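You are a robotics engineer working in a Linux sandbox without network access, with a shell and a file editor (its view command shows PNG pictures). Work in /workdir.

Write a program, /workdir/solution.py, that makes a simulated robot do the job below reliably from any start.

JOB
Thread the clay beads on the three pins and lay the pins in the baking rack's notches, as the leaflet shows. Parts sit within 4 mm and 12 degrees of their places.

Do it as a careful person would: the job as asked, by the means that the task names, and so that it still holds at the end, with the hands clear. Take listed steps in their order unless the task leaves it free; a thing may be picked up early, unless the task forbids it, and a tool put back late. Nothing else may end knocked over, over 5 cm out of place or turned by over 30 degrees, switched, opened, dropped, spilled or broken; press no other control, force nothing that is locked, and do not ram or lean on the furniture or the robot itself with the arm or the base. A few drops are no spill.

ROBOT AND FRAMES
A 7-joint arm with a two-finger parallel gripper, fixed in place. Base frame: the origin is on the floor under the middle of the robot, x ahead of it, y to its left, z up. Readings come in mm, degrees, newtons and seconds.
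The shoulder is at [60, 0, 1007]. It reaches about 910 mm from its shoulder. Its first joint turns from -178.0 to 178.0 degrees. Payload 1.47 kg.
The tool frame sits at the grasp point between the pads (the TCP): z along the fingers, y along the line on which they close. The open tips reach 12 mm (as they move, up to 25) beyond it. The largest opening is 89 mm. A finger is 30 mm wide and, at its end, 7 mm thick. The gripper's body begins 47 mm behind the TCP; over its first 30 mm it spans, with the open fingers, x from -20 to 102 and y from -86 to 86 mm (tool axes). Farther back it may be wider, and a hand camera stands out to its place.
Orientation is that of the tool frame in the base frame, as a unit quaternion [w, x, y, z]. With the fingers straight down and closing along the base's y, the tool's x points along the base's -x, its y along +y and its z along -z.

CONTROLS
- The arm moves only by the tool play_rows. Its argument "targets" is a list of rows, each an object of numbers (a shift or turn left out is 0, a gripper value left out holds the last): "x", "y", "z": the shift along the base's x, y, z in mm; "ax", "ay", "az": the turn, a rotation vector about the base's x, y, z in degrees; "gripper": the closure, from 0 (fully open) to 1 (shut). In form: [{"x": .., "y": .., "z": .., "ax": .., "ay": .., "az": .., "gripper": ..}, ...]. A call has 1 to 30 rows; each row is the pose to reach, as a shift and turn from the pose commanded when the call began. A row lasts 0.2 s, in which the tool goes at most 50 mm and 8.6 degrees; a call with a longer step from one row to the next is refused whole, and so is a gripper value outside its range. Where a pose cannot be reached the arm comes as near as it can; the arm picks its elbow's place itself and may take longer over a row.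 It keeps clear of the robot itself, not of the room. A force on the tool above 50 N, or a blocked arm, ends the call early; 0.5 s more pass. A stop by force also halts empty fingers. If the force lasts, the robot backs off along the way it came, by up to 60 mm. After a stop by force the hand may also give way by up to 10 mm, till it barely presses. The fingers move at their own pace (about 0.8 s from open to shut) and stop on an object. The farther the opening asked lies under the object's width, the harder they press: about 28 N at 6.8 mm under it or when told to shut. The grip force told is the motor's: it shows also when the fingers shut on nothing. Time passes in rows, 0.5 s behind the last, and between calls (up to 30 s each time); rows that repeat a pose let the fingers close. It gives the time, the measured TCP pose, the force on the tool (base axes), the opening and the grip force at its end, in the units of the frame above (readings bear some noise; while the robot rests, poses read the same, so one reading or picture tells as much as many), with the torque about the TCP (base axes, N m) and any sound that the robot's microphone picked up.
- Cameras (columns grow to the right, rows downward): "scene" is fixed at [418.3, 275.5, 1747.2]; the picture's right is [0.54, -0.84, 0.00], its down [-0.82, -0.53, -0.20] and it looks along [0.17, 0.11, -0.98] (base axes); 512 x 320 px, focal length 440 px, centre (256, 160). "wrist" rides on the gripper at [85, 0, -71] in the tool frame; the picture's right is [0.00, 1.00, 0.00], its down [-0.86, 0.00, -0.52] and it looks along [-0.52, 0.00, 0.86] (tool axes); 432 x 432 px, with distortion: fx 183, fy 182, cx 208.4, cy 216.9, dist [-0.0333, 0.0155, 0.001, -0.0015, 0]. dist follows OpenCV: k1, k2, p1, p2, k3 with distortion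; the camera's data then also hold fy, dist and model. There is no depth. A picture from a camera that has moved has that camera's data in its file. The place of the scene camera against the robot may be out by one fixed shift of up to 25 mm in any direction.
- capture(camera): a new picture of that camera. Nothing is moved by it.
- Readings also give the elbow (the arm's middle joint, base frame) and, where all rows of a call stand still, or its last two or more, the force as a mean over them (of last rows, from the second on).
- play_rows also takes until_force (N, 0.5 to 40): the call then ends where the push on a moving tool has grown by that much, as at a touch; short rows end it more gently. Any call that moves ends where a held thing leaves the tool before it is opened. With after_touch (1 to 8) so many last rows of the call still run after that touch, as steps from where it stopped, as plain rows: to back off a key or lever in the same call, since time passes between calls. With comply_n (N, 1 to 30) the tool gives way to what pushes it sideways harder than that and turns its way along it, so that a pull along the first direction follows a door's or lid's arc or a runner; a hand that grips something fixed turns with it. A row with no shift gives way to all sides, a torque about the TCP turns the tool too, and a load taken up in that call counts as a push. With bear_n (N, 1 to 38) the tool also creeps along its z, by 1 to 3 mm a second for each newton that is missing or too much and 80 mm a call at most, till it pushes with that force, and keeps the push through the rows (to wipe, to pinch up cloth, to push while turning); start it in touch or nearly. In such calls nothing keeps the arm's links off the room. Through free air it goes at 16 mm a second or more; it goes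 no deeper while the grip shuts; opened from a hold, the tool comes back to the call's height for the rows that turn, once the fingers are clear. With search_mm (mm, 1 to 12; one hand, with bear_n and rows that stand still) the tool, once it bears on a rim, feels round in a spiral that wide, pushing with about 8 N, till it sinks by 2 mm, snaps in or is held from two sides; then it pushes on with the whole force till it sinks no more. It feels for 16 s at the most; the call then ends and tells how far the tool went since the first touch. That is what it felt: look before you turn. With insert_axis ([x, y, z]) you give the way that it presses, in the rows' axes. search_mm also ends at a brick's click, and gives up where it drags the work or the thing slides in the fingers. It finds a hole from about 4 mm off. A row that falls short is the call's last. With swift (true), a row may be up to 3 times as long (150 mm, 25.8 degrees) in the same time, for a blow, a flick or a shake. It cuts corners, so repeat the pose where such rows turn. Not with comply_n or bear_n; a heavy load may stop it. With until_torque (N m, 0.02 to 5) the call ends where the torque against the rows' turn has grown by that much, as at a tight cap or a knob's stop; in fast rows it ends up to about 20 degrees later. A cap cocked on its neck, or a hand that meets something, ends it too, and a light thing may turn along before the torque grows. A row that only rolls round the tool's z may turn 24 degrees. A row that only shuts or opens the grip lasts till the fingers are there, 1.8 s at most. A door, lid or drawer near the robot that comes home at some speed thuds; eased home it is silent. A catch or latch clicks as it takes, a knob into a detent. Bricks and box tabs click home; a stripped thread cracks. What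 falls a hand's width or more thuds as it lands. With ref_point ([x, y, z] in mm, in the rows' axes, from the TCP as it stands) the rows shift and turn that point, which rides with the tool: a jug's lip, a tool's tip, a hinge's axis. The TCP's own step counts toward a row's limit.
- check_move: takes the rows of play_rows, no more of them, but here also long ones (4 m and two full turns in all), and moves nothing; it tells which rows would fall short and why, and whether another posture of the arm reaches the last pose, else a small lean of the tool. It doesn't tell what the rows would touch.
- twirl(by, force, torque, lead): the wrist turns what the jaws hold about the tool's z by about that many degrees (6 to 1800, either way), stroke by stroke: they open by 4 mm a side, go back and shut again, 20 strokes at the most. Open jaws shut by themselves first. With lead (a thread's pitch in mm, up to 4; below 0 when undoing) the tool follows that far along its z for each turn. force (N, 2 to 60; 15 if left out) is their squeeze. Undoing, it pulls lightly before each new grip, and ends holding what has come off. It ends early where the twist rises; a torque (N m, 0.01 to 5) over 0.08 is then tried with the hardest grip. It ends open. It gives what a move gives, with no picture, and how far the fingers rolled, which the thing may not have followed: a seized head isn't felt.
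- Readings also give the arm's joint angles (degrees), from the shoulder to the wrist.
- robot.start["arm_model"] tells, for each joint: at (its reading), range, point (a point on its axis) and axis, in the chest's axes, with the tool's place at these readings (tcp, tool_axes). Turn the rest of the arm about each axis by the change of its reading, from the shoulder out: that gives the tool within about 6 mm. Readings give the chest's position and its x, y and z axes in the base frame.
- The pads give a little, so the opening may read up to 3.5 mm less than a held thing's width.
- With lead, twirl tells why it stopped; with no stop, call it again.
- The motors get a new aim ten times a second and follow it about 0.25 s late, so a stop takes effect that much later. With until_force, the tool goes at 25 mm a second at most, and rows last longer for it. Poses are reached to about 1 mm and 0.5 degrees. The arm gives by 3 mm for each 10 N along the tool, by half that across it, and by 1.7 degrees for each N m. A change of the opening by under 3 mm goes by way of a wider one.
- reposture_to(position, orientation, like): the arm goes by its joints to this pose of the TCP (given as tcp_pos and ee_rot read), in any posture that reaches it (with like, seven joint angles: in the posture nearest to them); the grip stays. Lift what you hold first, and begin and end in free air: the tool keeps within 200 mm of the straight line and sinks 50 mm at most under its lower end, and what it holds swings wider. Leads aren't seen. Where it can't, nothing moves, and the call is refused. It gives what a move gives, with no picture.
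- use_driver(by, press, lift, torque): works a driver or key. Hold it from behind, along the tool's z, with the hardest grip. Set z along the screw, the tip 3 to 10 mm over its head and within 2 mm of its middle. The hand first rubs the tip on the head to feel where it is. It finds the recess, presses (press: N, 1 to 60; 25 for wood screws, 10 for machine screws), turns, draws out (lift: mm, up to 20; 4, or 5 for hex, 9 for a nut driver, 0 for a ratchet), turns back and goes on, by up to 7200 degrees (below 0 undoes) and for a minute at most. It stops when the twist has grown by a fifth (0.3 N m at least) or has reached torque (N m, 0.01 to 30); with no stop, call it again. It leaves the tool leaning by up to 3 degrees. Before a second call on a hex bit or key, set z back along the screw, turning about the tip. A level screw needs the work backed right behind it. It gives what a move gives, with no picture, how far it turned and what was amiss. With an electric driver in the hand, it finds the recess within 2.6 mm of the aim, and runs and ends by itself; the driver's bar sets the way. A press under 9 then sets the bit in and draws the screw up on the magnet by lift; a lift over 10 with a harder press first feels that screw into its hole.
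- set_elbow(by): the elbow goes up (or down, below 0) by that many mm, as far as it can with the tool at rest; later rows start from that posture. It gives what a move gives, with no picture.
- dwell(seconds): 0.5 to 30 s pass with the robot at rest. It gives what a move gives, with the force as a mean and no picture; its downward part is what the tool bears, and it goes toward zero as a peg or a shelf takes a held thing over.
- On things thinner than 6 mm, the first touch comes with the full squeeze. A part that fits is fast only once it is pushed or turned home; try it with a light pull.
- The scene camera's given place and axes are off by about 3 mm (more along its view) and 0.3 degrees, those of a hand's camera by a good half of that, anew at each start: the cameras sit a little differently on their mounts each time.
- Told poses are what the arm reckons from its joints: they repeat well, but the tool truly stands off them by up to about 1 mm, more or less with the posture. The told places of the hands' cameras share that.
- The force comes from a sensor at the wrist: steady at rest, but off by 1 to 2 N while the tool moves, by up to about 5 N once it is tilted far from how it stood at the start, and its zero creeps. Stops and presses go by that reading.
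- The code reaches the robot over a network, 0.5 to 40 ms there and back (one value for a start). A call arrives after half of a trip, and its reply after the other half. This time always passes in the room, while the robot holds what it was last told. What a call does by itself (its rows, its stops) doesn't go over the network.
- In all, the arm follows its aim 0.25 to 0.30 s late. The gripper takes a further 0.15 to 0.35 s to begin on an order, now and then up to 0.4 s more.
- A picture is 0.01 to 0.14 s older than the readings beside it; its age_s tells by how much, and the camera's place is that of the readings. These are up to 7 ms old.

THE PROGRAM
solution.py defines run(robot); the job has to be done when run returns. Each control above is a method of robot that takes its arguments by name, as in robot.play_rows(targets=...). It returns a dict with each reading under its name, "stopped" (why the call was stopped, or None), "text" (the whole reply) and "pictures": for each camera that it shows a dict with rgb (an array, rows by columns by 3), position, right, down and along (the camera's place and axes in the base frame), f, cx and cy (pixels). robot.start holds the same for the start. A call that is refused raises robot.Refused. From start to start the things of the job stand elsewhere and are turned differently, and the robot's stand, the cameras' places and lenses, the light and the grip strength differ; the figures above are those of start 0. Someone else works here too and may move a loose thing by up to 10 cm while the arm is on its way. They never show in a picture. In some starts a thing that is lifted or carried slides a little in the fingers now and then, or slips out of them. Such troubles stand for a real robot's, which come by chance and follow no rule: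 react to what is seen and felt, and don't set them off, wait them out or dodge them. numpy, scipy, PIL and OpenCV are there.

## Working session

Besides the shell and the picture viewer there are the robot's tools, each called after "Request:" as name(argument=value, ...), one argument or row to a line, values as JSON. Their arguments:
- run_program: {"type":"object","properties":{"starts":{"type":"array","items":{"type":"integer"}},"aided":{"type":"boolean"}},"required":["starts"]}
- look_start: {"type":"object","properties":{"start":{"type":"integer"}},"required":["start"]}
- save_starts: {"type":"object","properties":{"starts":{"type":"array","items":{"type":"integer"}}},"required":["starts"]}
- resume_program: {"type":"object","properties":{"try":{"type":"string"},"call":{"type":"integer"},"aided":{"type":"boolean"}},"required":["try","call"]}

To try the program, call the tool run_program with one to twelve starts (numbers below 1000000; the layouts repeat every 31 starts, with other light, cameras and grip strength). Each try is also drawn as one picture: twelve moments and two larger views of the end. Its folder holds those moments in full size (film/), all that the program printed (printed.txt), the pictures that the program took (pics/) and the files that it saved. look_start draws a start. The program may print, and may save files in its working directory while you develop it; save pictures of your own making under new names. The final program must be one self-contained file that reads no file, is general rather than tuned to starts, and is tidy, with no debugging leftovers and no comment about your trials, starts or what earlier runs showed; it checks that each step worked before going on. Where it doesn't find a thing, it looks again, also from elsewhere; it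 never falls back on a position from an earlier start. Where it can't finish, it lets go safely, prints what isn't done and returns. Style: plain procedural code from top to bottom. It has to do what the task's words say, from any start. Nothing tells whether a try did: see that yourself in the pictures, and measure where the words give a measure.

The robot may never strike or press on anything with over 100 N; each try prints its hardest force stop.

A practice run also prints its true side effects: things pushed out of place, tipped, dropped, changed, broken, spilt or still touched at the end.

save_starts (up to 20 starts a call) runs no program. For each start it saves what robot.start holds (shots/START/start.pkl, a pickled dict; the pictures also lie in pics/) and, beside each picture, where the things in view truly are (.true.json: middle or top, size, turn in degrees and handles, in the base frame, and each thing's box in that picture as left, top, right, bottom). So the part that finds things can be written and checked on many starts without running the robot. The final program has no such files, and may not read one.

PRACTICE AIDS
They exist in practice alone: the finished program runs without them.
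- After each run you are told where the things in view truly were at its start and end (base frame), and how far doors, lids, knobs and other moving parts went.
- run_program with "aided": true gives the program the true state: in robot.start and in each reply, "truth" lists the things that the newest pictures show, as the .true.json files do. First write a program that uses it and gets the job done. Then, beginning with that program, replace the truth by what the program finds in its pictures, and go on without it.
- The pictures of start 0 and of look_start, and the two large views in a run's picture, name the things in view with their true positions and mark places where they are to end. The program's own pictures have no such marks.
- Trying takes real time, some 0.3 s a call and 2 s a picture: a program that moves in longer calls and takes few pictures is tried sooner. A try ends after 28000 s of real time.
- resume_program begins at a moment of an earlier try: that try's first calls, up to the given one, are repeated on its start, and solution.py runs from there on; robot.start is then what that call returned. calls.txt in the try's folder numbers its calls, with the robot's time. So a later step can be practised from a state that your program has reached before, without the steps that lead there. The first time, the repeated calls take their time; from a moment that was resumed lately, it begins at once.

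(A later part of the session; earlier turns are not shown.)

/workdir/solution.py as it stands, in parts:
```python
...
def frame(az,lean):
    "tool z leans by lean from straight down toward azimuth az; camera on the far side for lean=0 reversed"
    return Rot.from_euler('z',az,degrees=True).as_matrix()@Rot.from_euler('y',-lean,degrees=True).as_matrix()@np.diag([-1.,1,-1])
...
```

View /workdir/view/a.png

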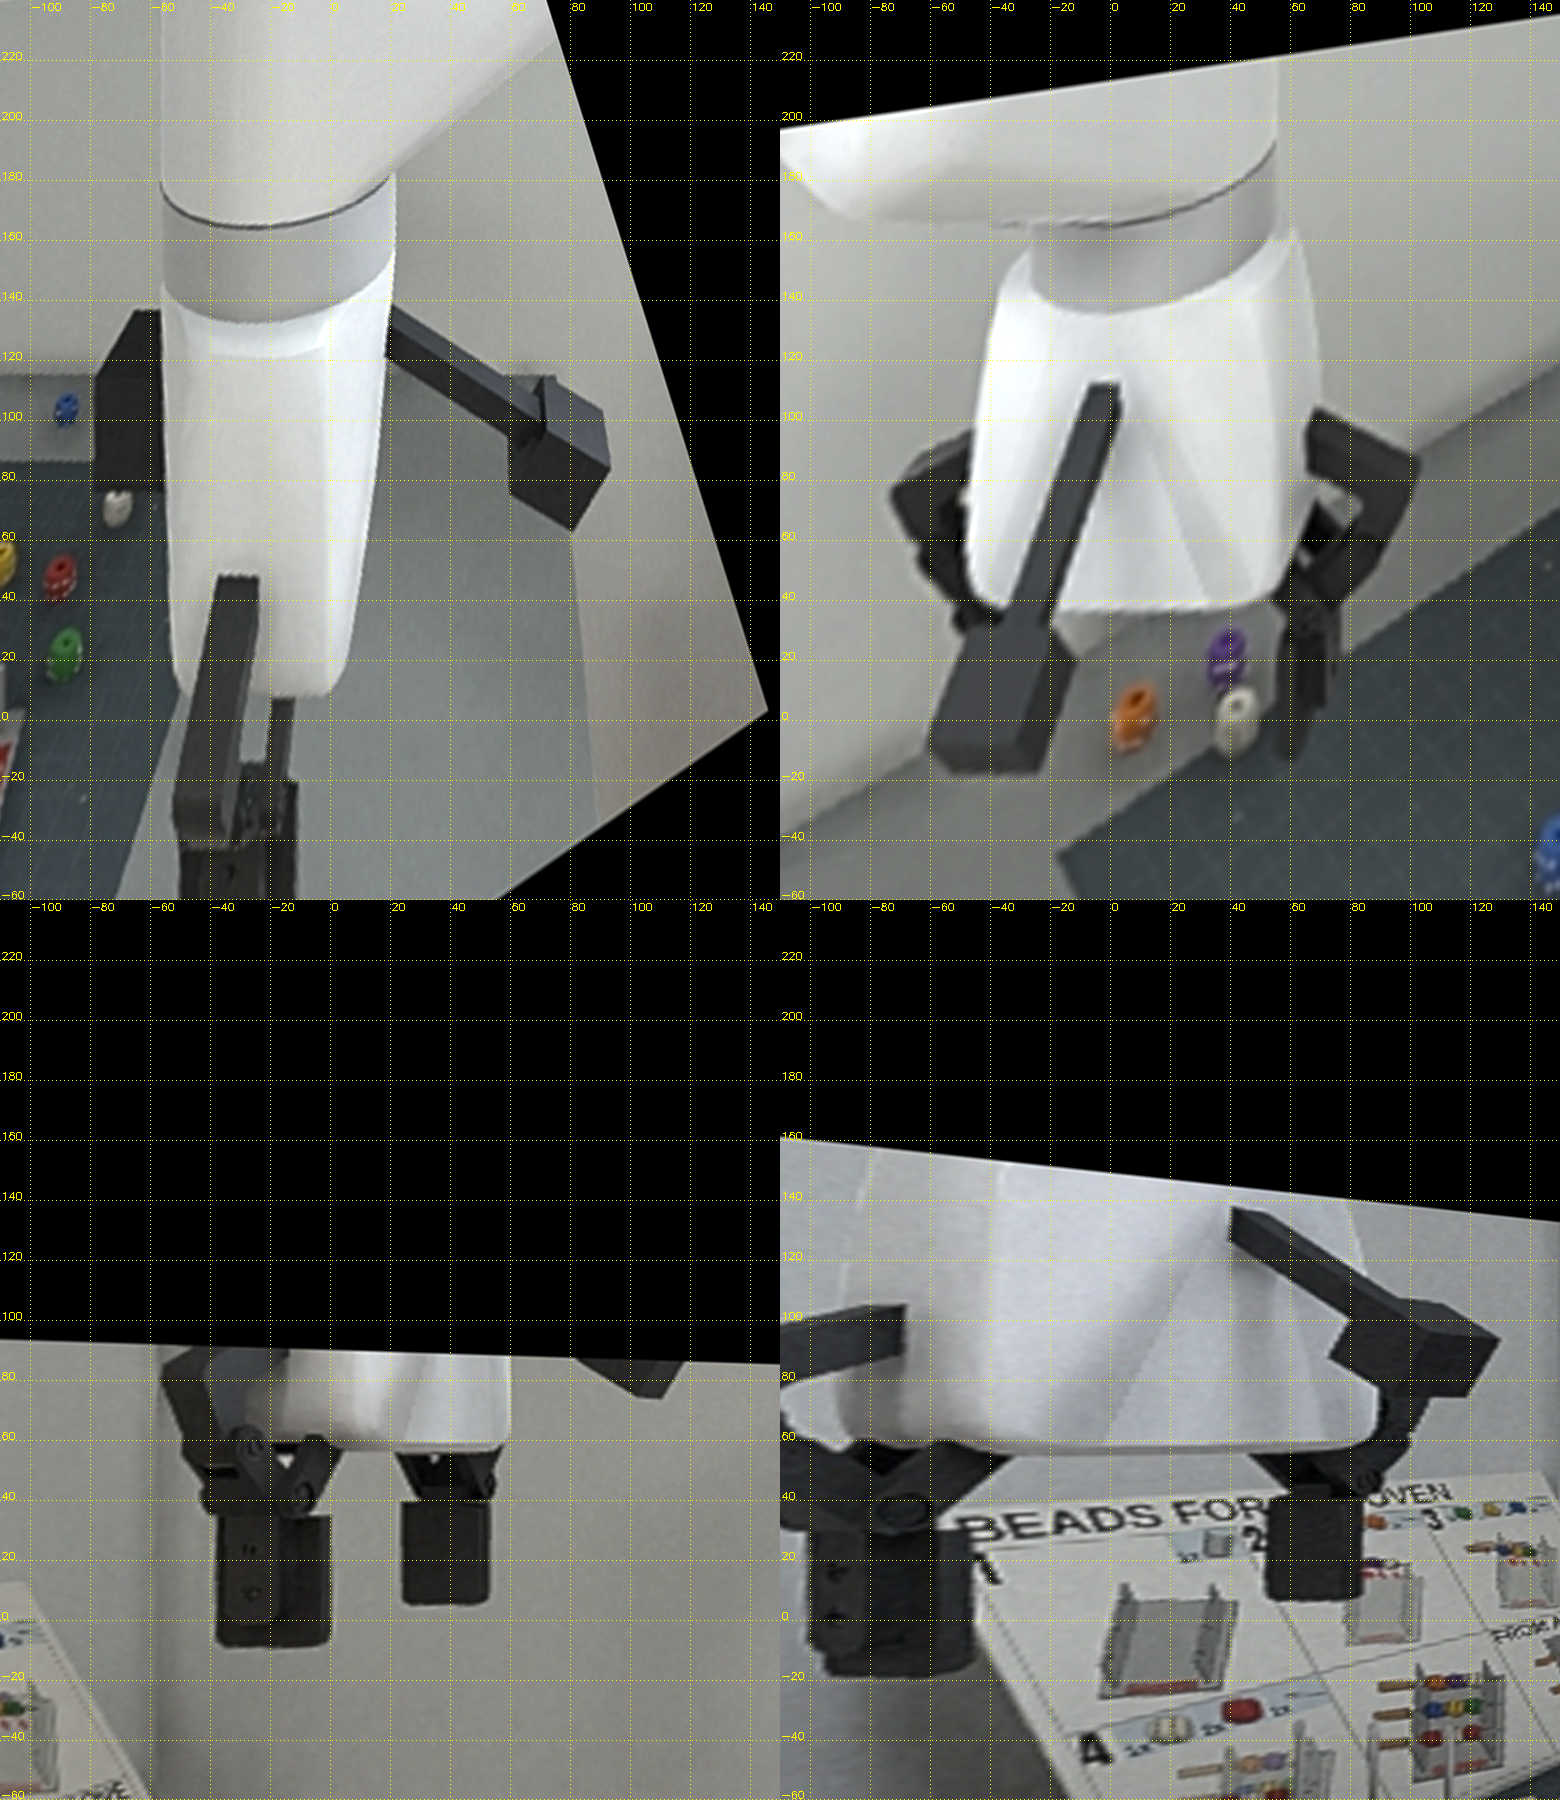

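```bash
cd /workdir; mkdir -p src
cat > src/a_head.py <<'E'
"""Thread nine clay beads on three pins and lay the pins in the baking rack, as the leaflet shows.

Lengths are in mm, angles in degrees. A tool pose is [x, y, z, azimuth, lean, roll]: the fingers
lean from straight down toward the azimuth, the hand camera rides on the side that the azimuth
points to, and the roll turns all that about the azimuth's line. A thing on the table has a
place [x, y, yaw].
"""
import itertools

import cv2
import numpy as np
from scipy.spatial.transform import Rotation

UP = np.array([0.0, 0.0, 1.0])
TABLE = 740.0
SHOULDER = np.array([60.0, 0.0, 1007.0])
FULL_OPENING = 88.7
FINGER_TIP = 25.0
FINGER_HALF_WIDTH = 15.0
CAMERA_ON_TOOL = np.array([85.0, 0.0, -71.0])

# The leaflet. The rack's x runs from the handles to the tips, its y from the FRONT label back.
LEAFLET = [(50.0, ("orange", "purple", "white")),
           (0.0, ("blue", "yellow", "green")),
           (-50.0, ("red", "white", "red"))]
PIN_TIP_X = 55.0
BEAD_XS = np.array([-19.5, 2.5, 24.5])

# The parts. Heights are over the table.
PIN_LENGTH = 136.0
WIRE_RADIUS = 1.75
STANDING_TIP = 146.0
STANDING_COLLAR = 59.0
LYING_AXIS = 34.0
HOLE_YS = (-50.0, 0.0, 50.0)
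BEAD_LENGTH = 20.0
MAT_HALF = np.array([155.0, 250.0])

# What the program knows: the arm's state and the things on the table.
arm = {}
world = {}


class GiveUp(Exception):
    """The job cannot be finished."""


# ---------------------------------------------------------------- geometry

def wrap(angle):
    return (angle + 180.0) % 360.0 - 180.0


def heading(azimuth):
    return np.array([np.cos(np.radians(azimuth)), np.sin(np.radians(azimuth)), 0.0])


def azimuth_of(vector):
    return float(np.degrees(np.arctan2(vector[1], vector[0])))


def outward(point):
    """The azimuth from the shoulder to a point."""
    return azimuth_of(np.asarray(point)[:2] - SHOULDER[:2])


def axes_of(place):
    return np.column_stack([heading(place[2]), heading(place[2] + 90.0), UP])


def from_place(place, points):
    return np.asarray(points, float) @ axes_of(place).T + [place[0], place[1], TABLE]


def to_place(place, points):
    return (np.asarray(points, float) - [place[0], place[1], TABLE]) @ axes_of(place)


def tool_axes(pose):
    turn = Rotation.from_euler("ZXY", [pose[3], pose[5], -pose[4]], degrees=True)
    return turn.as_matrix() * [1.0, -1.0, -1.0]


def tool_pose(point, on_tool, azimuth, lean, roll=0.0):
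    """The pose that brings a point of the tool to a point of the room."""
    pose = np.array([0.0, 0.0, 0.0, azimuth, lean, roll])
    pose[:3] = point - tool_axes(pose) @ on_tool
    return pose


def shifted(pose, shift):
    return pose + np.r_[shift, 0.0, 0.0, 0.0]


def raised(pose, height):
    return shifted(pose, UP * height)


def steps_between(start, goal, step, turn):
    """Poses from start (left out) to goal, at most step and turn apart."""
    change = goal - start
    count = int(max(1, np.ceil(np.linalg.norm(change[:3]) / step),
                    np.ceil((np.linalg.norm(change[3:5]) + abs(change[5])) / turn)))
    return [start + change * (k + 1) / count for k in range(count)]


def steps_along(path, step, turn):
    return [pose for a, b in zip(path, path[1:]) for pose in steps_between(a, b, step, turn)]

E
cat > src/b_clear.py <<'E'

# ---------------------------------------------------------------- room to move

def balls(start, end, radius, count):
    return [(*point, radius) for point in np.linspace(start, end, count)]


def hand_balls(opening):
    """The fingers, the hand, its camera and the wrist as balls in the tool frame."""
    half = opening / 2.0
    hand = []
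    for side, x in itertools.product((-1, 1), (-11.5, -4.0, 4.0, 11.5)):
        hand += balls((x, side * (half + 3.5), 21.5), (x, side * (half + 5.0), 0.0), 4.0, 4)
    for side, x in itertools.product((-1, 1), (-8.0, 8.0)):
        hand += balls((x, side * (half + 8), -8), (x, side * (half + 12), -35), 10.0, 3)
        hand += balls((x, side * (half + 22), -45), (x, side * (52 + half / 2), -75), 11.0, 3)
    hand += balls((0, -38, -66), (0, 38, -66), 22.0, 5)
    hand += balls((0, -28, -95), (0, 28, -95), 30.0, 3)
    hand += balls((0, -18, -130), (0, 18, -130), 38.0, 2)
    hand += balls((-38, 0, -108), (-38, 0, -135), 23.0, 2)
    hand += balls((45, 0, -122), (75, 0, -98), 12.0, 3) + [(93.0, 0.0, -82.0, 24.0)]
    hand += balls((0, 0, -165), (0, 0, -250), 42.0, 3)
    hand += [(*(76.0 * heading(a) - 247.0 * UP), 46.0) for a in range(0, 360, 45)]
    return np.array(hand)


def box(place, low, high, tilt=0.0):
    """A box, given by two corners in a place's frame, tilted about that frame's y."""
    axes = axes_of(place) @ Rotation.from_euler("y", tilt, degrees=True).as_matrix()
    low, high = np.array(low, float), np.array(high, float)
    return from_place(place, [0, 0, 0]) + axes @ (low + high) / 2.0, axes, (high - low) / 2.0


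def obstacles(but=()):
    """Boxes round all that the hand must not touch, but for the things named."""
    mat, rack, block = world["mat"], world.get("rack"), world.get("block")
    leaflet_foot = [*from_place(mat, [MAT_HALF[0] - 8.0, 0, 0])[:2], mat[2]]
    boxes = [box(mat, (-2000, -900, -800), (2000, -348, 2000)),
             box(mat, (370, -900, -800), (900, 2000, 2000)),
             box(leaflet_foot, (0, -230, -20), (200, 900, 315), tilt=30.0),
             box(mat, (-150, 315, 0), (150, 800, 42))]
    if rack is not None and "rack" not in but:
        boxes += [box(rack, (-50, -85, 0), (50, 85, 6)), box(rack, (-40, -75, 0), (40, 75, 46))]
        boxes += [box(rack, (-82, y - 6, 28), (57, y + 6, 40)) for y in world["laid"]]
    if block is not None:
        boxes.append(box(block, (-30, -75, 0), (30, 75, 28)))
        for y, beads in world["standing"].items():
            if y not in but:
                top = STANDING_COLLAR + BEAD_LENGTH * len(beads)
                boxes.append(box(block, (-2, y - 2, 0), (2, y + 2, STANDING_TIP)))
                boxes.append(box(block, (-8, y - 8, 0), (8, y + 8, top)))
    for bead in world["beads"]:
        if not any(bead is other for other in but):
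            place = [*bead["centre"][:2], 0.0]
            boxes.append(box(place, (-9, -9, 0), (9, 9, bead["centre"][2] + 10.0 - TABLE)))
    return boxes


def clearance(poses, shape, boxes):
    """The least gap between a shape of balls, carried through poses, and the boxes or the table."""
    points = np.array([shape[:, :3] @ tool_axes(pose).T + pose[:3] for pose in poses])
    radii = shape[:, 3]
    gap = (points[..., 2] - TABLE - radii)[:, radii > 10.5].min()
    for middle, axes, half in boxes:
        outside = np.abs((points - middle) @ axes) - half
        distance = np.linalg.norm(np.maximum(outside, 0.0), axis=-1) + np.minimum(outside.max(-1), 0)
        gap = min(gap, (distance - radii).min())
    return gap


def spare_reach(pose):
    """How much farther the arm could stretch at this pose."""
    along = tool_axes(pose)[:, 2]
    back = pose[:3] - 247.0 * along - SHOULDER
    depth = back @ along
    return 649.0 - np.hypot(depth, np.linalg.norm(back - depth * along) - 76.0)


def roomy(options, room, wanted):
    """The options with the room wanted, in their order, then the tighter ones, the best first."""
    tight = []
    for option in options:
        gap = room(option)
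        if gap >= wanted:
            yield option
        elif gap > 0.0:
            tight.append((gap, option))
    for _, option in sorted(tight, key=lambda entry: -entry[0]):
        yield option

E
cat > src/c_move.py <<'E'

# ---------------------------------------------------------------- moving

def measured():
    """The tool's position and axes as last read."""
    w, x, y, z = arm["reading"]["ee_rot"]
    return np.array(arm["reading"]["tcp_pos"]), Rotation.from_quat([x, y, z, w]).as_matrix()


def measured_pose(near_azimuth):
    position, axes = measured()
    turn = Rotation.from_matrix(axes * [1.0, -1.0, -1.0])
    azimuth, roll, lean = turn.as_euler("ZXY", degrees=True)
    return np.r_[position, near_azimuth + wrap(azimuth - near_azimuth), -lean, roll]


def rows_for(poses):
    """Rows that take the tool from the commanded pose through these poses."""
    start = arm["pose"]
    rows = []
    for pose in poses:
        turn = Rotation.from_matrix(tool_axes(pose) @ tool_axes(start).T).as_rotvec(degrees=True)
        rows.append(dict(zip(("x", "y", "z", "ax", "ay", "az"),
                             map(float, np.r_[pose[:3] - start[:3], turn]))))
    return rows


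def move(robot, path, step=40.0, turn=7.5, touch=None):
    """Go through the poses of a path. Tells whether the tool got to the end unhindered."""
    poses = steps_along([arm["pose"], *path], step, turn)
    while poses:
        count = 20 if len(poses) > 23 else len(poses)
        part, poses = poses[:count], poses[count:]
        guard = {} if touch is None else {"until_force": touch}
        arm["reading"] = robot.play_rows(targets=rows_for(part), **guard)
        now = measured_pose(part[-1][3])
        miss = now - part[-1]
        log("move", part[-1], miss, arm["reading"]["stopped"], arm["reading"]["joint angles"], arm["reading"]["contact_force"], arm["reading"]["width"])  # DEV
        if arm["reading"]["stopped"] or np.linalg.norm(miss[:3]) > 6.0 or np.abs(miss[3:]).max() > 3.0:
            arm["pose"] = now
            return False
        arm["pose"] = part[-1] + 0.25 * miss
    return True


def set_opening(robot, opening):
    """Move the fingers, and tell the opening at which they came to rest."""
    closure = float(np.clip(1.0 - opening / FULL_OPENING, 0.0, 1.0))
    arm["reading"] = robot.play_rows(targets=[{"gripper": closure}])
    log("grip", opening, arm["reading"]["width"], arm["reading"]["gripper_force"], arm["reading"]["contact_force"])  # DEV
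    return arm["reading"]["width"]


def can_follow(robot, path):
    """Whether the arm, from the posture it has, gets through a path without falling short."""
    for step, turn in ((60.0, 15.0), (150.0, 30.0), (400.0, 60.0)):
        poses = steps_along([arm["pose"], *path], step, turn)
        if len(poses) <= 30:
            break
    try:
        verdict = robot.check_move(targets=rows_for(poses))
    except robot.Refused as refusal:
        log("check refused", refusal)  # DEV
        return False
    log("check", verdict["text"])  # DEV
    return str(verdict.get("would fall short", "no")).startswith("no")


def route(start, goal, shape, boxes):
    """A clear path from start to goal that the arm can reach: straight if it can be, else over the top."""
    def over(pose, height):
        via = raised(pose, max(0.0, height - pose[2]))
        while spare_reach(via) < 12.0 and np.linalg.norm(via[:2] - SHOULDER[:2]) > 350.0:
            via = shifted(via, -10.0 * heading(outward(via)))
        return via

    def room(path):
        poses = steps_along([start, *path], 12.0, 5.0)
        if min(spare_reach(pose) for pose in poses) < 2.0:
            return -1.0
        gone = [min(np.linalg.norm(pose[:3] - end[:3]) for end in (start, goal)) for pose in poses]
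        far = [pose for pose, length in zip(poses, gone) if length > 45.0]
        near = [pose for pose, length in zip(poses, gone) if length <= 45.0]
        near_gap = clearance(near, shape, boxes) - min(end_gap - 2.0, 18.0) + 18.0
        return min(near_gap, clearance(far, shape, boxes)) if far else near_gap

    end_gap = clearance([start, goal], shape, boxes)
    paths = [[goal]]
    for height in TABLE + np.array([100.0, 150.0, 215.0, 270.0, 320.0]):
        paths += [[over(goal, height), goal], [over(start, height), goal],
                  [over(start, height), over(goal, height), goal]]
    return next(roomy(paths, room, 18.0), None)


def rest_pose():
    """A pose in free air, in front of the mat, from which the hand camera sees the whole mat."""
    azimuth = outward(world["mat"])
    return np.r_[SHOULDER[:2] + 400.0 * heading(azimuth)[:2], TABLE + 300.0, azimuth, 35.0, 0.0]


def take_rest_posture(robot):
    """From the rest position, go by the joints to the rest pose with the elbow up and the wrist unwound."""
    pose = rest_pose()
    x, y, z, w = Rotation.from_matrix(tool_axes(pose)).as_quat()
    try:
        arm["reading"] = robot.reposture_to(
            position=[float(v) for v in pose[:3]], orientation=[float(v) for v in (w, x, y, z)],
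            like=[float(pose[3]), -25.0, 0.0, 140.0, 0.0, 30.0, 0.0])
    except robot.Refused as refusal:
        log("reposture refused", refusal)  # DEV
        return move(robot, [pose])
    arm["pose"] = measured_pose(pose[3])
    log("reposture", arm["pose"], arm["reading"]["stopped"], arm["reading"]["joint angles"])  # DEV
    return True


def travel(robot, goal, then=()):
    """Take the hand to a pose from which it can go on through the poses in then. Tells whether it is there."""
    shape, boxes = hand_balls(arm["reading"]["width"]), obstacles()
    path = route(arm["pose"], goal, shape, boxes)
    if path is not None and can_follow(robot, [*path, *then]):
        return move(robot, path)
    if not arm.get("rested"):
        back = route(arm["pose"], rest_pose(), shape, boxes)
        if back is None:
            return False
        move(robot, back)
        take_rest_posture(robot)
        path = route(arm["pose"], goal, shape, boxes)
        if path is not None and can_follow(robot, [*path, *then]):
            return move(robot, path)
    return False

E
cat > src/z_dev.py <<'E'

def log(*a):
    print('%.0f'%arm['reading']['time_s'],*[np.round(x,1).tolist() if isinstance(x,np.ndarray) else (round(x,2) if isinstance(x,float) else x) for x in a])
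E
cat > dev/aided.py <<'E'
import pickle
SHOTS=[]
def snap(robot,label):
    r=robot.capture(camera='wrist'); p=dict(r['pictures']['wrist'])
    p['label']=label; p['truth']=r['truth']; p['tcp']=measured(); p['width']=arm['reading']['width']
    p['png']=cv2.imencode('.png',p.pop('rgb'))[1]; p['world']=pickle.loads(pickle.dumps(world)); SHOTS.append(p)
    return r['truth']
def T(tr,name,near=None):
    c=[t for t in tr if name in t['name']]
    if near is not None: c.sort(key=lambda t:np.linalg.norm(np.array(t['centre'])-near))
    return c[0] if c else None
def inhand(tr,name,what):
    p,R=measured(); t=T(tr,name,p)
    if t: log('HELD',what,R.T@(np.array(t['centre'])-p),t['tilt'],t['centre'],arm['reading']['width'])
    else: log('HELD',what,'unseen',arm['reading']['width'])
def cam_pose(point,az,lean=31.0): return tool_pose(np.asarray(point,float),CAMERA_ON_TOOL,az,lean)
def bead_hold(lean):
    a=8.0/(np.cos(np.radians(lean))+np.sin(np.radians(lean)))
    return np.array([a-15,0,25-a])
def update(tr):
    t=T(tr,'rack')
    if t:
        n=[*t['centre'][:2],t['yaw']]
        if 'rack' in world and np.abs(np.array(n)-world['rack']).max()>3: log('MOVED rack',world['rack'],n)
        world['rack']=np.array(n)
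    t=T(tr,'block')
    if t:
        n=[*t['centre'][:2],t['yaw']]
        if 'block' in world and np.abs(np.array(n)-world['block']).max()>3: log('MOVED block',world['block'],n)
        world['block']=np.array(n)
def run(robot):
    try: job(robot)
    finally: pickle.dump(SHOTS,open('shots.pkl','wb'))
def job(robot):
    arm['reading']=robot.start; arm['pose']=measured_pose(180.)
    tr=robot.start['truth']; pins=np.array([t['centre'] for t in tr if 'pin' in t['name']]).mean(0)
    world.update(mat=np.array([650,pins[1]-200,0.]) if pins[1]<400 else np.array([570,455,45.]),laid=[],beads=[],standing={y:[] for y in HOLE_YS})
    rest=rest_pose(); move(robot,[np.r_[rest[:3],arm['pose'][3:]]]); take_rest_posture(robot)
    tr=snap(robot,'rest'); update(tr)
    t=T(tr,'leaflet')
    if t and pins[1]<400: world['mat']=np.array([t['centre'][0]-252,t['centre'][1]-15,0.])
    log('mat',world['mat'],t)
    seen={}
    for y in (150,0,-170):
        c=from_place(world['mat'],[-110,y,300]); travel(robot,cam_pose(c,outward(c),35)); tr=snap(robot,'survey'); update(tr)
        for t in tr:
            if 'clay bead' in t['name']: seen[tuple(t['centre'])]=t
    world['beads']=[dict(colour=t['name'].split()[0],centre=np.array(t['centre'])) for t in seen.values()]
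    log('beads',len(world['beads']))
    set_opening(robot,38)
    for notch,colours in LEAFLET:
        hole=min(world['standing'],key=lambda y:np.linalg.norm(from_place(world['block'],[0,y,0])[:2]-SHOULDER[:2]))
        for colour in colours:
            bead=[b for b in world['beads'] if b['colour']==colour][0]
            for attempt in range(3):
                c=bead['centre']; shape=hand_balls(38); boxes=obstacles([bead])
                opts=sorted(itertools.product(range(-100,101,10),(45,50,40,55,35,60,30)),key=lambda o:abs(o[0])+4*abs(o[1]-45))
                opts=[tool_pose(c,bead_hold(l),outward(c)+a,l) for a,l in opts]
                room=lambda g:min(clearance([raised(g,h) for h in (0,12,25,45,70)],shape,boxes),spare_reach(g)-5,spare_reach(raised(g,70))-5)
                for g in roomy(opts,room,8):
                    if travel(robot,raised(g,60),[g]): break
                else: log('NO GRASP'); return
                log('grasp',colour,g,room(g))
                tr=snap(robot,'hover '+colour); update(tr); t=T(tr,colour+' clay bead',c)
                if t is None or np.linalg.norm(t['centre']-c)>3:
                    log('MOVED bead',c,t)
                    if t is None: travel(robot,rest_pose()); t=T(snap(robot,'rest'),colour+' clay bead',c)
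                    bead['centre']=np.array(t['centre']); continue
                move(robot,[raised(g,25)]); move(robot,[g],step=5,touch=5)
                tr=snap(robot,'at '+colour);  t=T(tr,colour+' clay bead',c)
                if t is None or np.linalg.norm(t['centre']-c)>3: log('MOVED late',c,t)
                break
            set_opening(robot,0); world['beads']=[b for b in world['beads'] if b is not bead]
            move(robot,[raised(g,60)]); inhand(snap(robot,'lifted '+colour),colour+' clay bead','lifted')
            lean=g[4]; hold=bead_hold(lean); n=len(world['standing'][hole])
            tip=from_place(world['block'],[0,hole,STANDING_TIP]); boxes=obstacles([hole]); shape=hand_balls(36)
            depth=STANDING_TIP-STANDING_COLLAR-20*n-10-5
            opts=[tool_pose(tip,hold,outward(tip)+a,lean) for a in sorted(range(-100,101,10),key=abs)]
            room=lambda g:min(clearance([raised(g,h) for h in np.linspace(-depth,30,6)],shape,boxes),spare_reach(raised(g,30))-5)
            for g in roomy(opts,room,8):
                views=[shifted(g,UP*30+50*heading(g[3]+a)) for a in (140,-140)]
                if travel(robot,views[0],[views[1],raised(g,20),raised(g,-depth)]): break
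            else: log('NO THREAD'); return
            tr=snap(robot,'side '+colour); inhand(tr,colour+' clay bead','side'); update(tr)
            move(robot,[views[1]]); tr=snap(robot,'side '+colour)
            if arm['reading']['width']<15: log('LOST'); travel(robot,rest_pose()); log([t for t in snap(robot,'rest') if colour in t['name']]); return
            p,R=measured(); t=T(tr,colour+' clay bead',p); h=R.T@(np.array(t['centre'])-p); h[1]=0
            if np.linalg.norm(h-hold)>2: hold=h
            tip=np.array(T(tr,'baking pin',tip)['centre'])+UP*68
            g=tool_pose(tip,hold,g[3],lean)
            move(robot,[raised(g,30),raised(g,16)]); tr=snap(robot,'above '+colour); inhand(tr,colour+' clay bead','above')
            ok=move(robot,[raised(g,-depth)],step=5,touch=4); log('THREAD',ok,arm['pose'][2]-g[2])
            set_opening(robot,38); world['standing'][hole].append(colour)
            move(robot,[raised(g,30),views[0]]); tr=snap(robot,'threaded '+colour); log('ON',T(tr,colour+' clay bead',tip))
        rack=world['rack']; c=from_place(rack,[0,-20,190]); travel(robot,cam_pose(c,outward(c),35)); update(snap(robot,'rack')); rack=world['rack']
        tip=from_place(world['block'],[0,hole,STANDING_TIP]); boxes=obstacles([hole]); G=np.array([-15.,0,19]); cover=13
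        done=False
        for lean,a,roll,wind in sorted(itertools.product((80,90,70),range(-60,61,15),(0,15,-15,30,-30),(0,1)),key=lambda o:abs(o[0]-80)*2+abs(o[1])+abs(o[2])+40*o[3]):
            g=tool_pose(tip-UP*cover,G,outward(tip)+a,lean); pre=shifted(g,UP*25-45*heading(g[3]))
            seat=from_place(rack,[PIN_TIP_X+1.5-cover,notch,LYING_AXIS]); rel=wrap(rack[2]-outward(seat))
            if wind:
                if abs(rel)<150: continue
                rel-=360*np.sign(rel)
            lay=tool_pose(seat,G,outward(seat)+rel,lean-90,roll)
            if min(spare_reach(g),spare_reach(raised(g,60)),spare_reach(raised(lay,40)))<8: continue
            shape=hand_balls(20)
            if clearance(steps_between(pre,g,10,5),shape,boxes)<6 or clearance([lay,raised(lay,20),raised(lay,45)],shape,obstacles([hole,'rack']))<5: continue
            d=tool_axes(g).T@UP; full=np.vstack([hand_balls(4),balls(G-d*118,G-d*20,10.,10)])
            up=shifted(g,UP*75-20*heading(g[3])); mid=np.r_[SHOULDER[:2]+520*heading(outward(tip))[:2],TABLE+225,g[3],lean-80,0]
            mid2=mid.copy(); mid2[3]=lay[3]
            p2=route(mid2,raised(lay,45),full,boxes)
            if p2 is None: continue
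            carry=[raised(g,30),up,mid,mid2,*p2]
            log('try lay',lean,a,roll,wind,clearance(steps_along(carry,12,5),full,boxes))
            if travel(robot,pre,[g,*carry,lay]): done=True; break
        if not done: log('NO LAY'); return
        set_opening(robot,20); snap(robot,'prepin'); move(robot,[g],step=5,touch=4); snap(robot,'atpin'); set_opening(robot,0)
        del world['standing'][hole]
        move(robot,carry[:1],step=10); inhand(snap(robot,'pinlift'),'baking pin','lift')
        move(robot,carry[1:],step=25,turn=6); tr=snap(robot,'pinover'); inhand(tr,'baking pin','over'); update(tr)
        if arm['reading']['width']<2: log('LOST PIN'); travel(robot,rest_pose()); log([t for t in snap(robot,'rest')]); return
        move(robot,[raised(lay,20)],step=15); ok=move(robot,[raised(lay,1)],step=4,touch=4); log('LAY',ok,arm['pose'][2]-lay[2]); snap(robot,'pindown')
        set_opening(robot,20); move(robot,[raised(lay,45)],step=15); world['laid'].append(notch); set_opening(robot,32)
        c=from_place(rack,[0,notch,170])-30*heading(outward(rack)); travel(robot,cam_pose(c,outward(c),35)); tr=snap(robot,'laid')
        def report(tr):
            for t in tr:
                q=to_place(world['rack'],t['centre'])
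                if abs(q[1]-notch)<15 and abs(q[0])<45 and 'rack' not in t['name']: log('LAID',t['name'],q)
        report(tr)
        c=from_place(rack,[9.5,notch,33]); shape=hand_balls(30); boxes=obstacles(['rack']); H=np.array([0,0,19.])
        opts=[tool_pose(c,H,outward(c)+wrap(rack[2]+f-outward(c)),0,r) for r in (0,10,-10,20,-20) for f in sorted((0,180),key=lambda f:abs(wrap(rack[2]+f-outward(c))))]
        room=lambda g:min(clearance([g,raised(g,20),raised(g,40)],shape,boxes),spare_reach(raised(g,35))-5)
        for g in roomy(opts,room,5):
            if travel(robot,raised(g,35),[g]): break
        else: log('NO SPREAD'); return
        move(robot,[g],step=5,touch=4); set_opening(robot,17); move(robot,[shifted(g,3.5*heading(rack[2]))],step=1,touch=5); set_opening(robot,30); move(robot,[raised(g,35)],step=15)
        c=from_place(rack,[0,notch,170])-30*heading(outward(rack)); travel(robot,cam_pose(c,outward(c),35)); report(snap(robot,'spread'))
        set_opening(robot,38)
    travel(robot,rest_pose()); snap(robot,'end'); log('DONE')
E
cat src/a_head.py src/b_clear.py src/c_move.py src/z_dev.py dev/aided.py > solution.py; python3 -c "import solution"
```

```text
(no output)
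```

Request:
run_program(
  starts=[1],
  aided=true,
)

```text
start 1: the program ran to its end; ended at 333 s after 302 calls; force stops 0; side effects: none; picture: runs/007_start1/film.png
truly, at the start (base frame, mm): steel baking rack middle [619.0, -270.0, 763.0], turned -97.0 degrees; baking pin middle [617.0, -144.0, 818.0], turned -80.0 degrees; red clay bead middle [492.0, -302.0, 750.0], turned -164.0 degrees; white clay bead middle [677.0, -382.0, 750.0], turned 3.0 degrees; red clay bead middle [378.0, -309.0, 750.0], turned 95.0 degrees; baking pin middle [667.0, -135.0, 818.0], turned -80.0 degrees; blue clay bead middle [416.0, -548.0, 750.0], turned -122.0 degrees; yellow clay bead middle [520.0, -455.0, 750.0], turned -159.0 degrees; green clay bead middle [744.0, -336.0, 750.0], turned -97.0 degrees; baking pin middle [716.0, -126.0, 818.0], turned -80.0 degrees; orange clay bead middle [667.0, -508.0, 750.0], turned 27.0 degrees; purple clay bead middle [611.0, -403.0, 750.0], turned 48.0 degrees; white clay bead middle [500.0, -387.0, 750.0], turned 2.0 degrees
truly, at the end (base frame, mm): steel baking rack middle [620.0, -266.0, 763.0], turned -99.0 degrees; baking pin middle [670.0, -263.0, 774.0], turned 171.0 degrees; red clay bead middle [574.0, -239.0, 773.0], turned 171.0 degrees; white clay bead middle [668.0, -277.0, 773.0], turned 171.0 degrees; red clay bead middle [567.0, -281.0, 773.0], turned -9.0 degrees; baking pin middle [620.0, -256.0, 774.0], turned 171.0 degrees; blue clay bead middle [622.0, -247.0, 773.0], turned 171.0 degrees; yellow clay bead middle [618.0, -269.0, 773.0], turned 171.0 degrees; green clay bead middle [615.0, -289.0, 773.0], turned 171.0 degrees; baking pin middle [572.0, -248.0, 774.0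], turned 171.0 degrees; orange clay bead middle [672.0, -254.0, 773.0], turned -9.0 degrees; purple clay bead middle [447.0, -107.0, 750.0], turned 40.0 degrees; white clay bead middle [570.0, -261.0, 773.0], turned -9.0 degrees; drilled pin block middle [667.0, -135.0, 754.0], turned -80.0 degrees; medium red clay log middle [625.0, 58.0, 760.0], turned 40.0 degrees; dark green clay log middle [541.0, 109.0, 760.0], turned -110.0 degrees
5.2, 21.1] [0.0, 0.1, -0.5] 3.6
307 move [561.0, -319.0, 835.1, -99.0, -10.0, 0.0] [0.3, -0.2, -0.1, -0.0, -0.0, 0.1] None [-18.7, 37.2, -21.7, 88.9, 24.6, 63.0, 49.5] [0.2, -0.2, -0.4] 3.6
307 HELD over [-68.3, -0.3, 28.3] 90 [573.0, -248.0, 819.0] 3.6
308 move [561.0, -319.0, 810.1, -99.0, -10.0, 0.0] [0.5, 0.4, -0.3, -0.0, -0.0, -0.1] None [-19.0, 39.3, -21.0, 89.8, 25.6, 60.2, 48.7] [0.2, -0.3, -0.5] 3.6
309 move [561.0, -319.0, 791.1, -99.0, -10.0, 0.0] [0.1, 0.5, 0.1, -0.0, -0.0, -0.1] None [-19.2, 40.9, -20.5, 90.4, 26.4, 58.2, 47.9] [0.2, -0.3, -0.5] 3.6
309 LAY True 1.02
310 grip 20 20.0 0.0 [0.3, -0.1, -0.3]
312 move [561.0, -319.0, 835.1, -99.0, -10.0, 0.0] [-0.3, -0.0, 0.1, -0.0, -0.0, -0.1] None [-18.7, 37.0, -21.7, 89.1, 24.5, 63.0, 49.6] [0.2, -0.2, -0.1] 20.0
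313 grip 32 32.0 0.1 [0.2, -0.2, -0.1]
313 check every row is in reach
316 move [517.7, -232.2, 803.1, -26.9, 35.0, 0.0] [0.1, 0.7, 0.3, -0.1, 0.1, 0.1] None [-20.1, 18.2, -9.2, 145.9, -10.4, -19.3, 10.0] [-1.1, 0.0, 1.7] 32.0
316 LAID red clay bead [-20.5, -49.8, 33.0]
316 LAID red clay bead [20.0, -49.5, 33.0]
316 LAID baking pin [-11.3, -50.4, 34.0]
316 LAID white clay bead [-0.2, -49.6, 33.0]
316 check every row is in reach
319 move [569.1, -267.6, 827.0, -99.0, 0.0, 0.0] [0.3, -0.0, -0.3, -0.0, 0.1, 0.1] None [3.9, 35.1, -37.3, 100.5, 25.8, 53.1, 54.8] [0.2, 0.0, -0.3] 32.0
321 move [569.1, -267.6, 792.0, -99.0, 0.0, -0.0] [-0.0, 0.3, 0.1, 0.1, 0.1, 0.1] None [2.5, 38.4, -35.2, 101.4, 28.1, 49.2, 53.3] [0.1, 0.0, 0.0] 32.0
322 grip 17 20.4 10.3 [0.0, 0.0, 0.1]
324 move [568.6, -271.0, 792.0, -99.0, 0.0, 0.0] [-0.1, -0.2, 0.0, 0.1, 0.1, 0.1] None [3.2, 39.1, -36.6, 100.9, 29.4, 49.8, 52.2] [0.1, 0.1, 0.1] 20.4
325 grip 30 29.6 0.2 [0.1, 0.2, -0.1]
326 move [569.1, -267.6, 827.0, -99.0, 0.0, 0.0] [0.2, 0.1, 0.2, 0.1, 0.1, 0.1] None [4.9, 35.4, -38.5, 100.5, 26.7, 53.3, 54.2] [0.1, 0.0, 0.0] 29.6
326 check every row is in reach
329 move [517.7, -232.2, 803.1, -26.9, 35.0, 0.0] [-0.7, -0.2, -0.1, -0.1, -0.1, 0.1] None [-24.5, 17.9, -3.4, 146.0, -4.1, -18.8, 4.0] [-0.7, 0.1, 1.4] 29.6
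329 LAID red clay bead [-19.5, -49.7, 33.0]
329 LAID red clay bead [23.1, -50.0, 33.0]
329 LAID baking pin [-10.3, -50.2, 34.0]
329 LAID white clay bead [2.9, -50.2, 33.0]
330 grip 38 37.6 0.0 [-0.6, -0.2, 1.4]
330 check every row is in reach
333 move [407.8, -197.5, 1040.0, -29.6, 35.0, 0.0] [0.5, -1.2, 0.0, 0.1, -0.2, -0.1] None [-30.0, -39.8, 0.3, 153.5, 0.5, 31.5, -0.6] [-0.5, 0.0, 1.6] 37.6
333 DONE
```

```bash
cd /workdir; grep -vE " move | check every| grip " runs/007_start1/printed.txt | cut -c1-230 | head -70; echo; grep -n -B3 -A14 "grasp purple" runs/007_start1/printed.txt | cut -c1-200; ls -la runs/007_start1
```

```text
6 reposture [407.5, -197.0, 1040.4, -29.6, 34.8, -0.1] None [-28.4, -40.1, -1.1, 153.6, -1.7, 31.7, 1.4]
6 mat [650.0, -335.0, 0.0] None
10 beads 9
14 grasp orange [661.6, -503.5, 770.3, -39.9, 45.0, 0.0] 44.77
20 HELD lifted [-8.7, 0.2, 19.1] 0 [667.0, -508.0, 810.0] 20.0
23 HELD side [-8.4, 0.4, 19.0] 0 [589.0, -103.0, 916.0] 20.0
26 HELD above [-8.3, 0.4, 19.1] 0 [618.0, -144.0, 903.0] 20.0
31 THREAD True -72.05
35 ON {'name': 'orange clay bead', 'centre': [618.0, -144.0, 809.0], 'size': [21.0, 20.0, 20.0], 'yaw': 58.0, 'tilt': 0, 'foot_top_z': [799.0, 819.0]}
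37 grasp purple [605.3, -398.8, 770.3, -36.2, 45.0, 0.0] 18.98
43 HELD lifted [-8.6, 0.1, 19.5] 0 [611.0, -403.0, 810.0] 20.4
45 HELD side [-10.3, 0.2, 18.1] 2 [585.0, -103.0, 913.0] 19.6
48 HELD above [-9.7, 0.1, 18.6] 2 [615.0, -144.0, 900.0] 19.6
49 THREAD False 9.62
51 ON {'name': 'purple clay bead', 'centre': [447.0, -107.0, 750.0], 'size': [21.0, 20.0, 20.0], 'yaw': 40.0, 'tilt': 86, 'foot_top_z': [736.0, 763.0]}
54 grasp white [670.1, -380.6, 770.3, -11.8, 45.0, 0.0] 11.16
61 HELD lifted [-8.6, -0.1, 18.6] 0 [677.0, -381.0, 810.0] 20.4
64 HELD side [-9.3, -0.0, 18.7] 0 [588.0, -103.0, 916.0] 20.4
67 HELD above [-8.8, 0.2, 19.3] 0 [617.0, -145.0, 901.0] 20.4
71 THREAD True -32.05
74 ON {'name': 'white clay bead', 'centre': [618.0, -144.0, 829.0], 'size': [21.0, 20.0, 20.0], 'yaw': -2.0, 'tilt': 0, 'foot_top_z': [819.0, 839.0]}
76 try lay 80 0 0 0 16.0
84 HELD lift [-69.8, -0.2, 27.6] 0 [617.0, -143.0, 848.0] 4.0
95 HELD over [-69.6, 0.3, 28.2] 90 [670.0, -264.0, 819.0] 4.0
97 LAY True 1.05
104 LAID baking pin [-11.2, 50.0, 34.0]
104 LAID white clay bead [-0.1, 50.4, 33.0]
104 LAID orange clay bead [-20.2, 49.9, 33.0]
117 LAID baking pin [-11.2, 50.0, 34.0]
117 LAID white clay bead [3.0, 49.7, 33.0]
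117 LAID orange clay bead [-20.2, 49.9, 33.0]
121 grasp blue [412.1, -542.1, 770.3, -57.0, 45.0, 0.0] 45.45
126 HELD lifted [-9.1, -0.1, 19.6] 0 [416.0, -548.0, 810.0] 20.0
130 HELD side [-9.6, -0.1, 19.1] 0 [636.0, -96.0, 916.0] 19.6
133 HELD above [-10.2, 0.3, 19.3] 0 [666.0, -135.0, 901.0] 19.6
137 THREAD True -72.0
140 ON {'name': 'blue clay bead', 'centre': [667.0, -136.0, 809.0], 'size': [21.0, 20.0, 20.0], 'yaw': -86.0, 'tilt': 0, 'foot_top_z': [799.0, 819.0]}
143 grasp yellow [515.0, -450.0, 770.3, -44.7, 45.0, 0.0] 19.62
149 HELD lifted [-9.6, -0.2, 18.7] 0 [519.0, -454.0, 810.0] 20.0
152 HELD side [-9.8, 0.3, 19.8] 0 [636.0, -96.0, 916.0] 20.0
154 HELD above [-9.8, -0.1, 19.0] 0 [667.0, -135.0, 902.0] 19.6
157 THREAD True -51.87
160 ON {'name': 'yellow clay bead', 'centre': [667.0, -135.0, 829.0], 'size': [21.0, 20.0, 20.0], 'yaw': -120.0, 'tilt': 0, 'foot_top_z': [819.0, 839.0]}
163 grasp green [737.7, -332.9, 770.3, -26.2, 45.0, 0.0] 9.62
168 HELD lifted [-9.0, 0.2, 19.7] 0 [744.0, -336.0, 809.0] 19.6
171 HELD side [-8.3, 0.4, 20.1] 0 [637.0, -96.0, 916.0] 19.6
173 HELD above [-8.5, 0.2, 20.1] 0 [668.0, -135.0, 902.0] 19.6
176 THREAD True -32.2
180 ON {'name': 'green clay bead', 'centre': [667.0, -135.0, 849.0], 'size': [21.0, 20.0, 20.0], 'yaw': -85.0, 'tilt': 0, 'foot_top_z': [839.0, 859.0]}
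182 try lay 80 0 0 0 16.0
191 HELD lift [-68.6, 0.4, 27.6] 0 [666.0, -135.0, 849.0] 3.6
201 HELD over [-68.7, 0.4, 28.4] 89 [619.0, -258.0, 818.0] 3.6
203 LAY True 1.05
210 LAID baking pin [-11.2, 0.6, 34.0]
210 LAID blue clay bead [-20.2, 0.5, 33.0]
210 LAID yellow clay bead [-0.1, 1.0, 33.0]
210 LAID green clay bead [20.1, 0.5, 33.0]
224 LAID baking pin [-10.2, 0.8, 34.0]
224 LAID blue clay bead [-19.2, 0.7, 33.0]
224 LAID yellow clay bead [4.0, 0.5, 33.0]
224 LAID green clay bead [24.2, -0.1, 33.0]
227 grasp red [486.2, -297.9, 770.3, -35.0, 45.0, 0.0] 16.6
232 HELD lifted [-9.0, 0.0, 19.5] 0 [492.0, -302.0, 810.0] 20.0
235 HELD side [-9.0, 0.6, 19.9] 0 [685.0, -88.0, 915.0] 20.4
238 HELD above [-9.2, 0.2, 19.5] 0 [716.0, -126.0, 902.0] 20.4
243 THREAD True -71.95
246 ON {'name': 'red clay bead', 'centre': [716.0, -126.0, 809.0], 'size': [21.0, 20.0, 20.0], 'yaw': -141.0, 'tilt': 0, 'foot_top_z': [799.0, 819.0]}
248 grasp white [494.7, -382.3, 770.3, -41.3, 45.0, 0.0] 43.86
253 HELD lifted [-9.6, 0.1, 18.7] 0 [499.0, -386.0, 810.0] 19.6
256 HELD side [-10.1, 0.5, 19.0] 0 [684.0, -89.0, 916.0] 19.6

30-35 ON {'name': 'orange clay bead', 'centre': [618.0, -144.0, 809.0], 'size': [21.0, 20.0, 20.0], 'yaw': 58.0, 'tilt': 0, 'foot_top_z': [799.0, 819.0]}
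31-35 check every row is in reach
32-37 move [605.3, -398.8, 830.3, -36.2, 45.0, 0.0] [-0.1, -0.6, 0.0, 0.2, -0.0, 0.2] None [-44.8, 38.9, 1.5, 93.4, -122.6, -5.6, 116.8] [-1.3, 0.2, 1.8] 38.4
33:37 grasp purple [605.3, -398.8, 770.3, -36.2, 45.0, 0.0] 18.98
34-38 move [605.3, -398.8, 795.3, -36.2, 45.0, 0.0] [0.8, -0.3, 0.6, 0.0, 0.0, 0.1] None [-52.1, 43.3, 11.7, 93.0, -129.5, 0.4, 118.7] [-1.3, 0.1, 1.9] 38.4
35-40 move [605.3, -398.8, 770.3, -36.2, 45.0, 0.0] [-0.7, -0.3, -0.4, 0.2, -0.1, 0.1] None [-55.5, 46.8, 16.3, 92.5, -134.2, 3.7, 120.3] [-1.1, 0.1, 1.8] 38.4
36-42 grip 0 20.4 28.0 [-1.3, 0.1, 1.9]
37-43 move [605.3, -398.8, 830.3, -36.2, 45.0, 0.0] [-0.5, 0.3, -0.4, 0.2, -0.2, 0.2] None [-44.9, 38.8, 1.6, 93.8, -121.6, -5.7, 115.7] [-1.1, 0.0, 1.2] 20.4
38-43 HELD lifted [-8.6, 0.1, 19.5] 0 [611.0, -403.0, 810.0] 20.4
39-43 check every row is in reach
40-45 move [581.8, -101.2, 936.3, -14.4, 45.0, 0.0] [-2.1, -0.2, -3.2, -0.2, -0.1, -0.2] None [-8.5, 2.1, -13.0, 132.3, -100.6, -5.1, 96.0] [-3.5, -0.8, -1.9] 19.6
41-45 HELD side [-10.3, 0.2, 18.1] 2 [585.0, -103.0, 913.0] 19.6
42-47 move [565.8, -163.5, 936.3, -14.4, 45.0, 0.0] [3.0, 0.3, 5.2, 0.0, 0.5, -0.2] None [-45.1, 4.9, 15.4, 126.3, -115.8, -10.9, 104.2] [0.0, -0.5, 3.9] 19.6
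43-48 move [610.2, -142.2, 922.3, -14.4, 45.0, 0.0] [-1.3, -0.2, -2.3, 0.1, -0.0, 0.2] None [-35.6, 11.4, 11.1, 122.3, -110.0, -6.3, 101.4] [0.4, -0.5, 2.8] 19.6
44-48 HELD above [-9.7, 0.1, 18.6] 2 [615.0, -144.0, 900.0] 19.6
45-49 move [610.2, -142.2, 854.3, -14.4, 45.0, 0.0] [-3.5, 0.0, 61.6, 0.0, -0.2, 0.3] stopped in row 2: the force on the tool changed by as much as was asked; the commanded pose now lies on the row's 
46-49 THREAD False 9.62
47-50 grip 38 38.4 0.1 [-1.1, -0.5, 1.7]
total 21776
drwxr-xr-x 4 agent agent     4096 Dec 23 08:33 .
drwxr-xr-x 7 agent agent     4096 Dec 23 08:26 ..
-rw-r--r-- 1 agent agent     6289 Jan  1  1970 calls.txt
drwxr-xr-x 2 agent agent     4096 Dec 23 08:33 film
-rw-r--r-- 1 agent agent  1435097 Jan  1  1970 film.png
drwxr-xr-x 2 agent agent    12288 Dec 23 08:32 pics
-rw-r--r-- 1 agent agent    28949 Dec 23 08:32 printed.txt
-rw-r--r-- 1 agent agent 20768808 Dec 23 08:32 shots.pkl
-rw-r--r-- 1 agent agent    23335 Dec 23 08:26 solution.py
```

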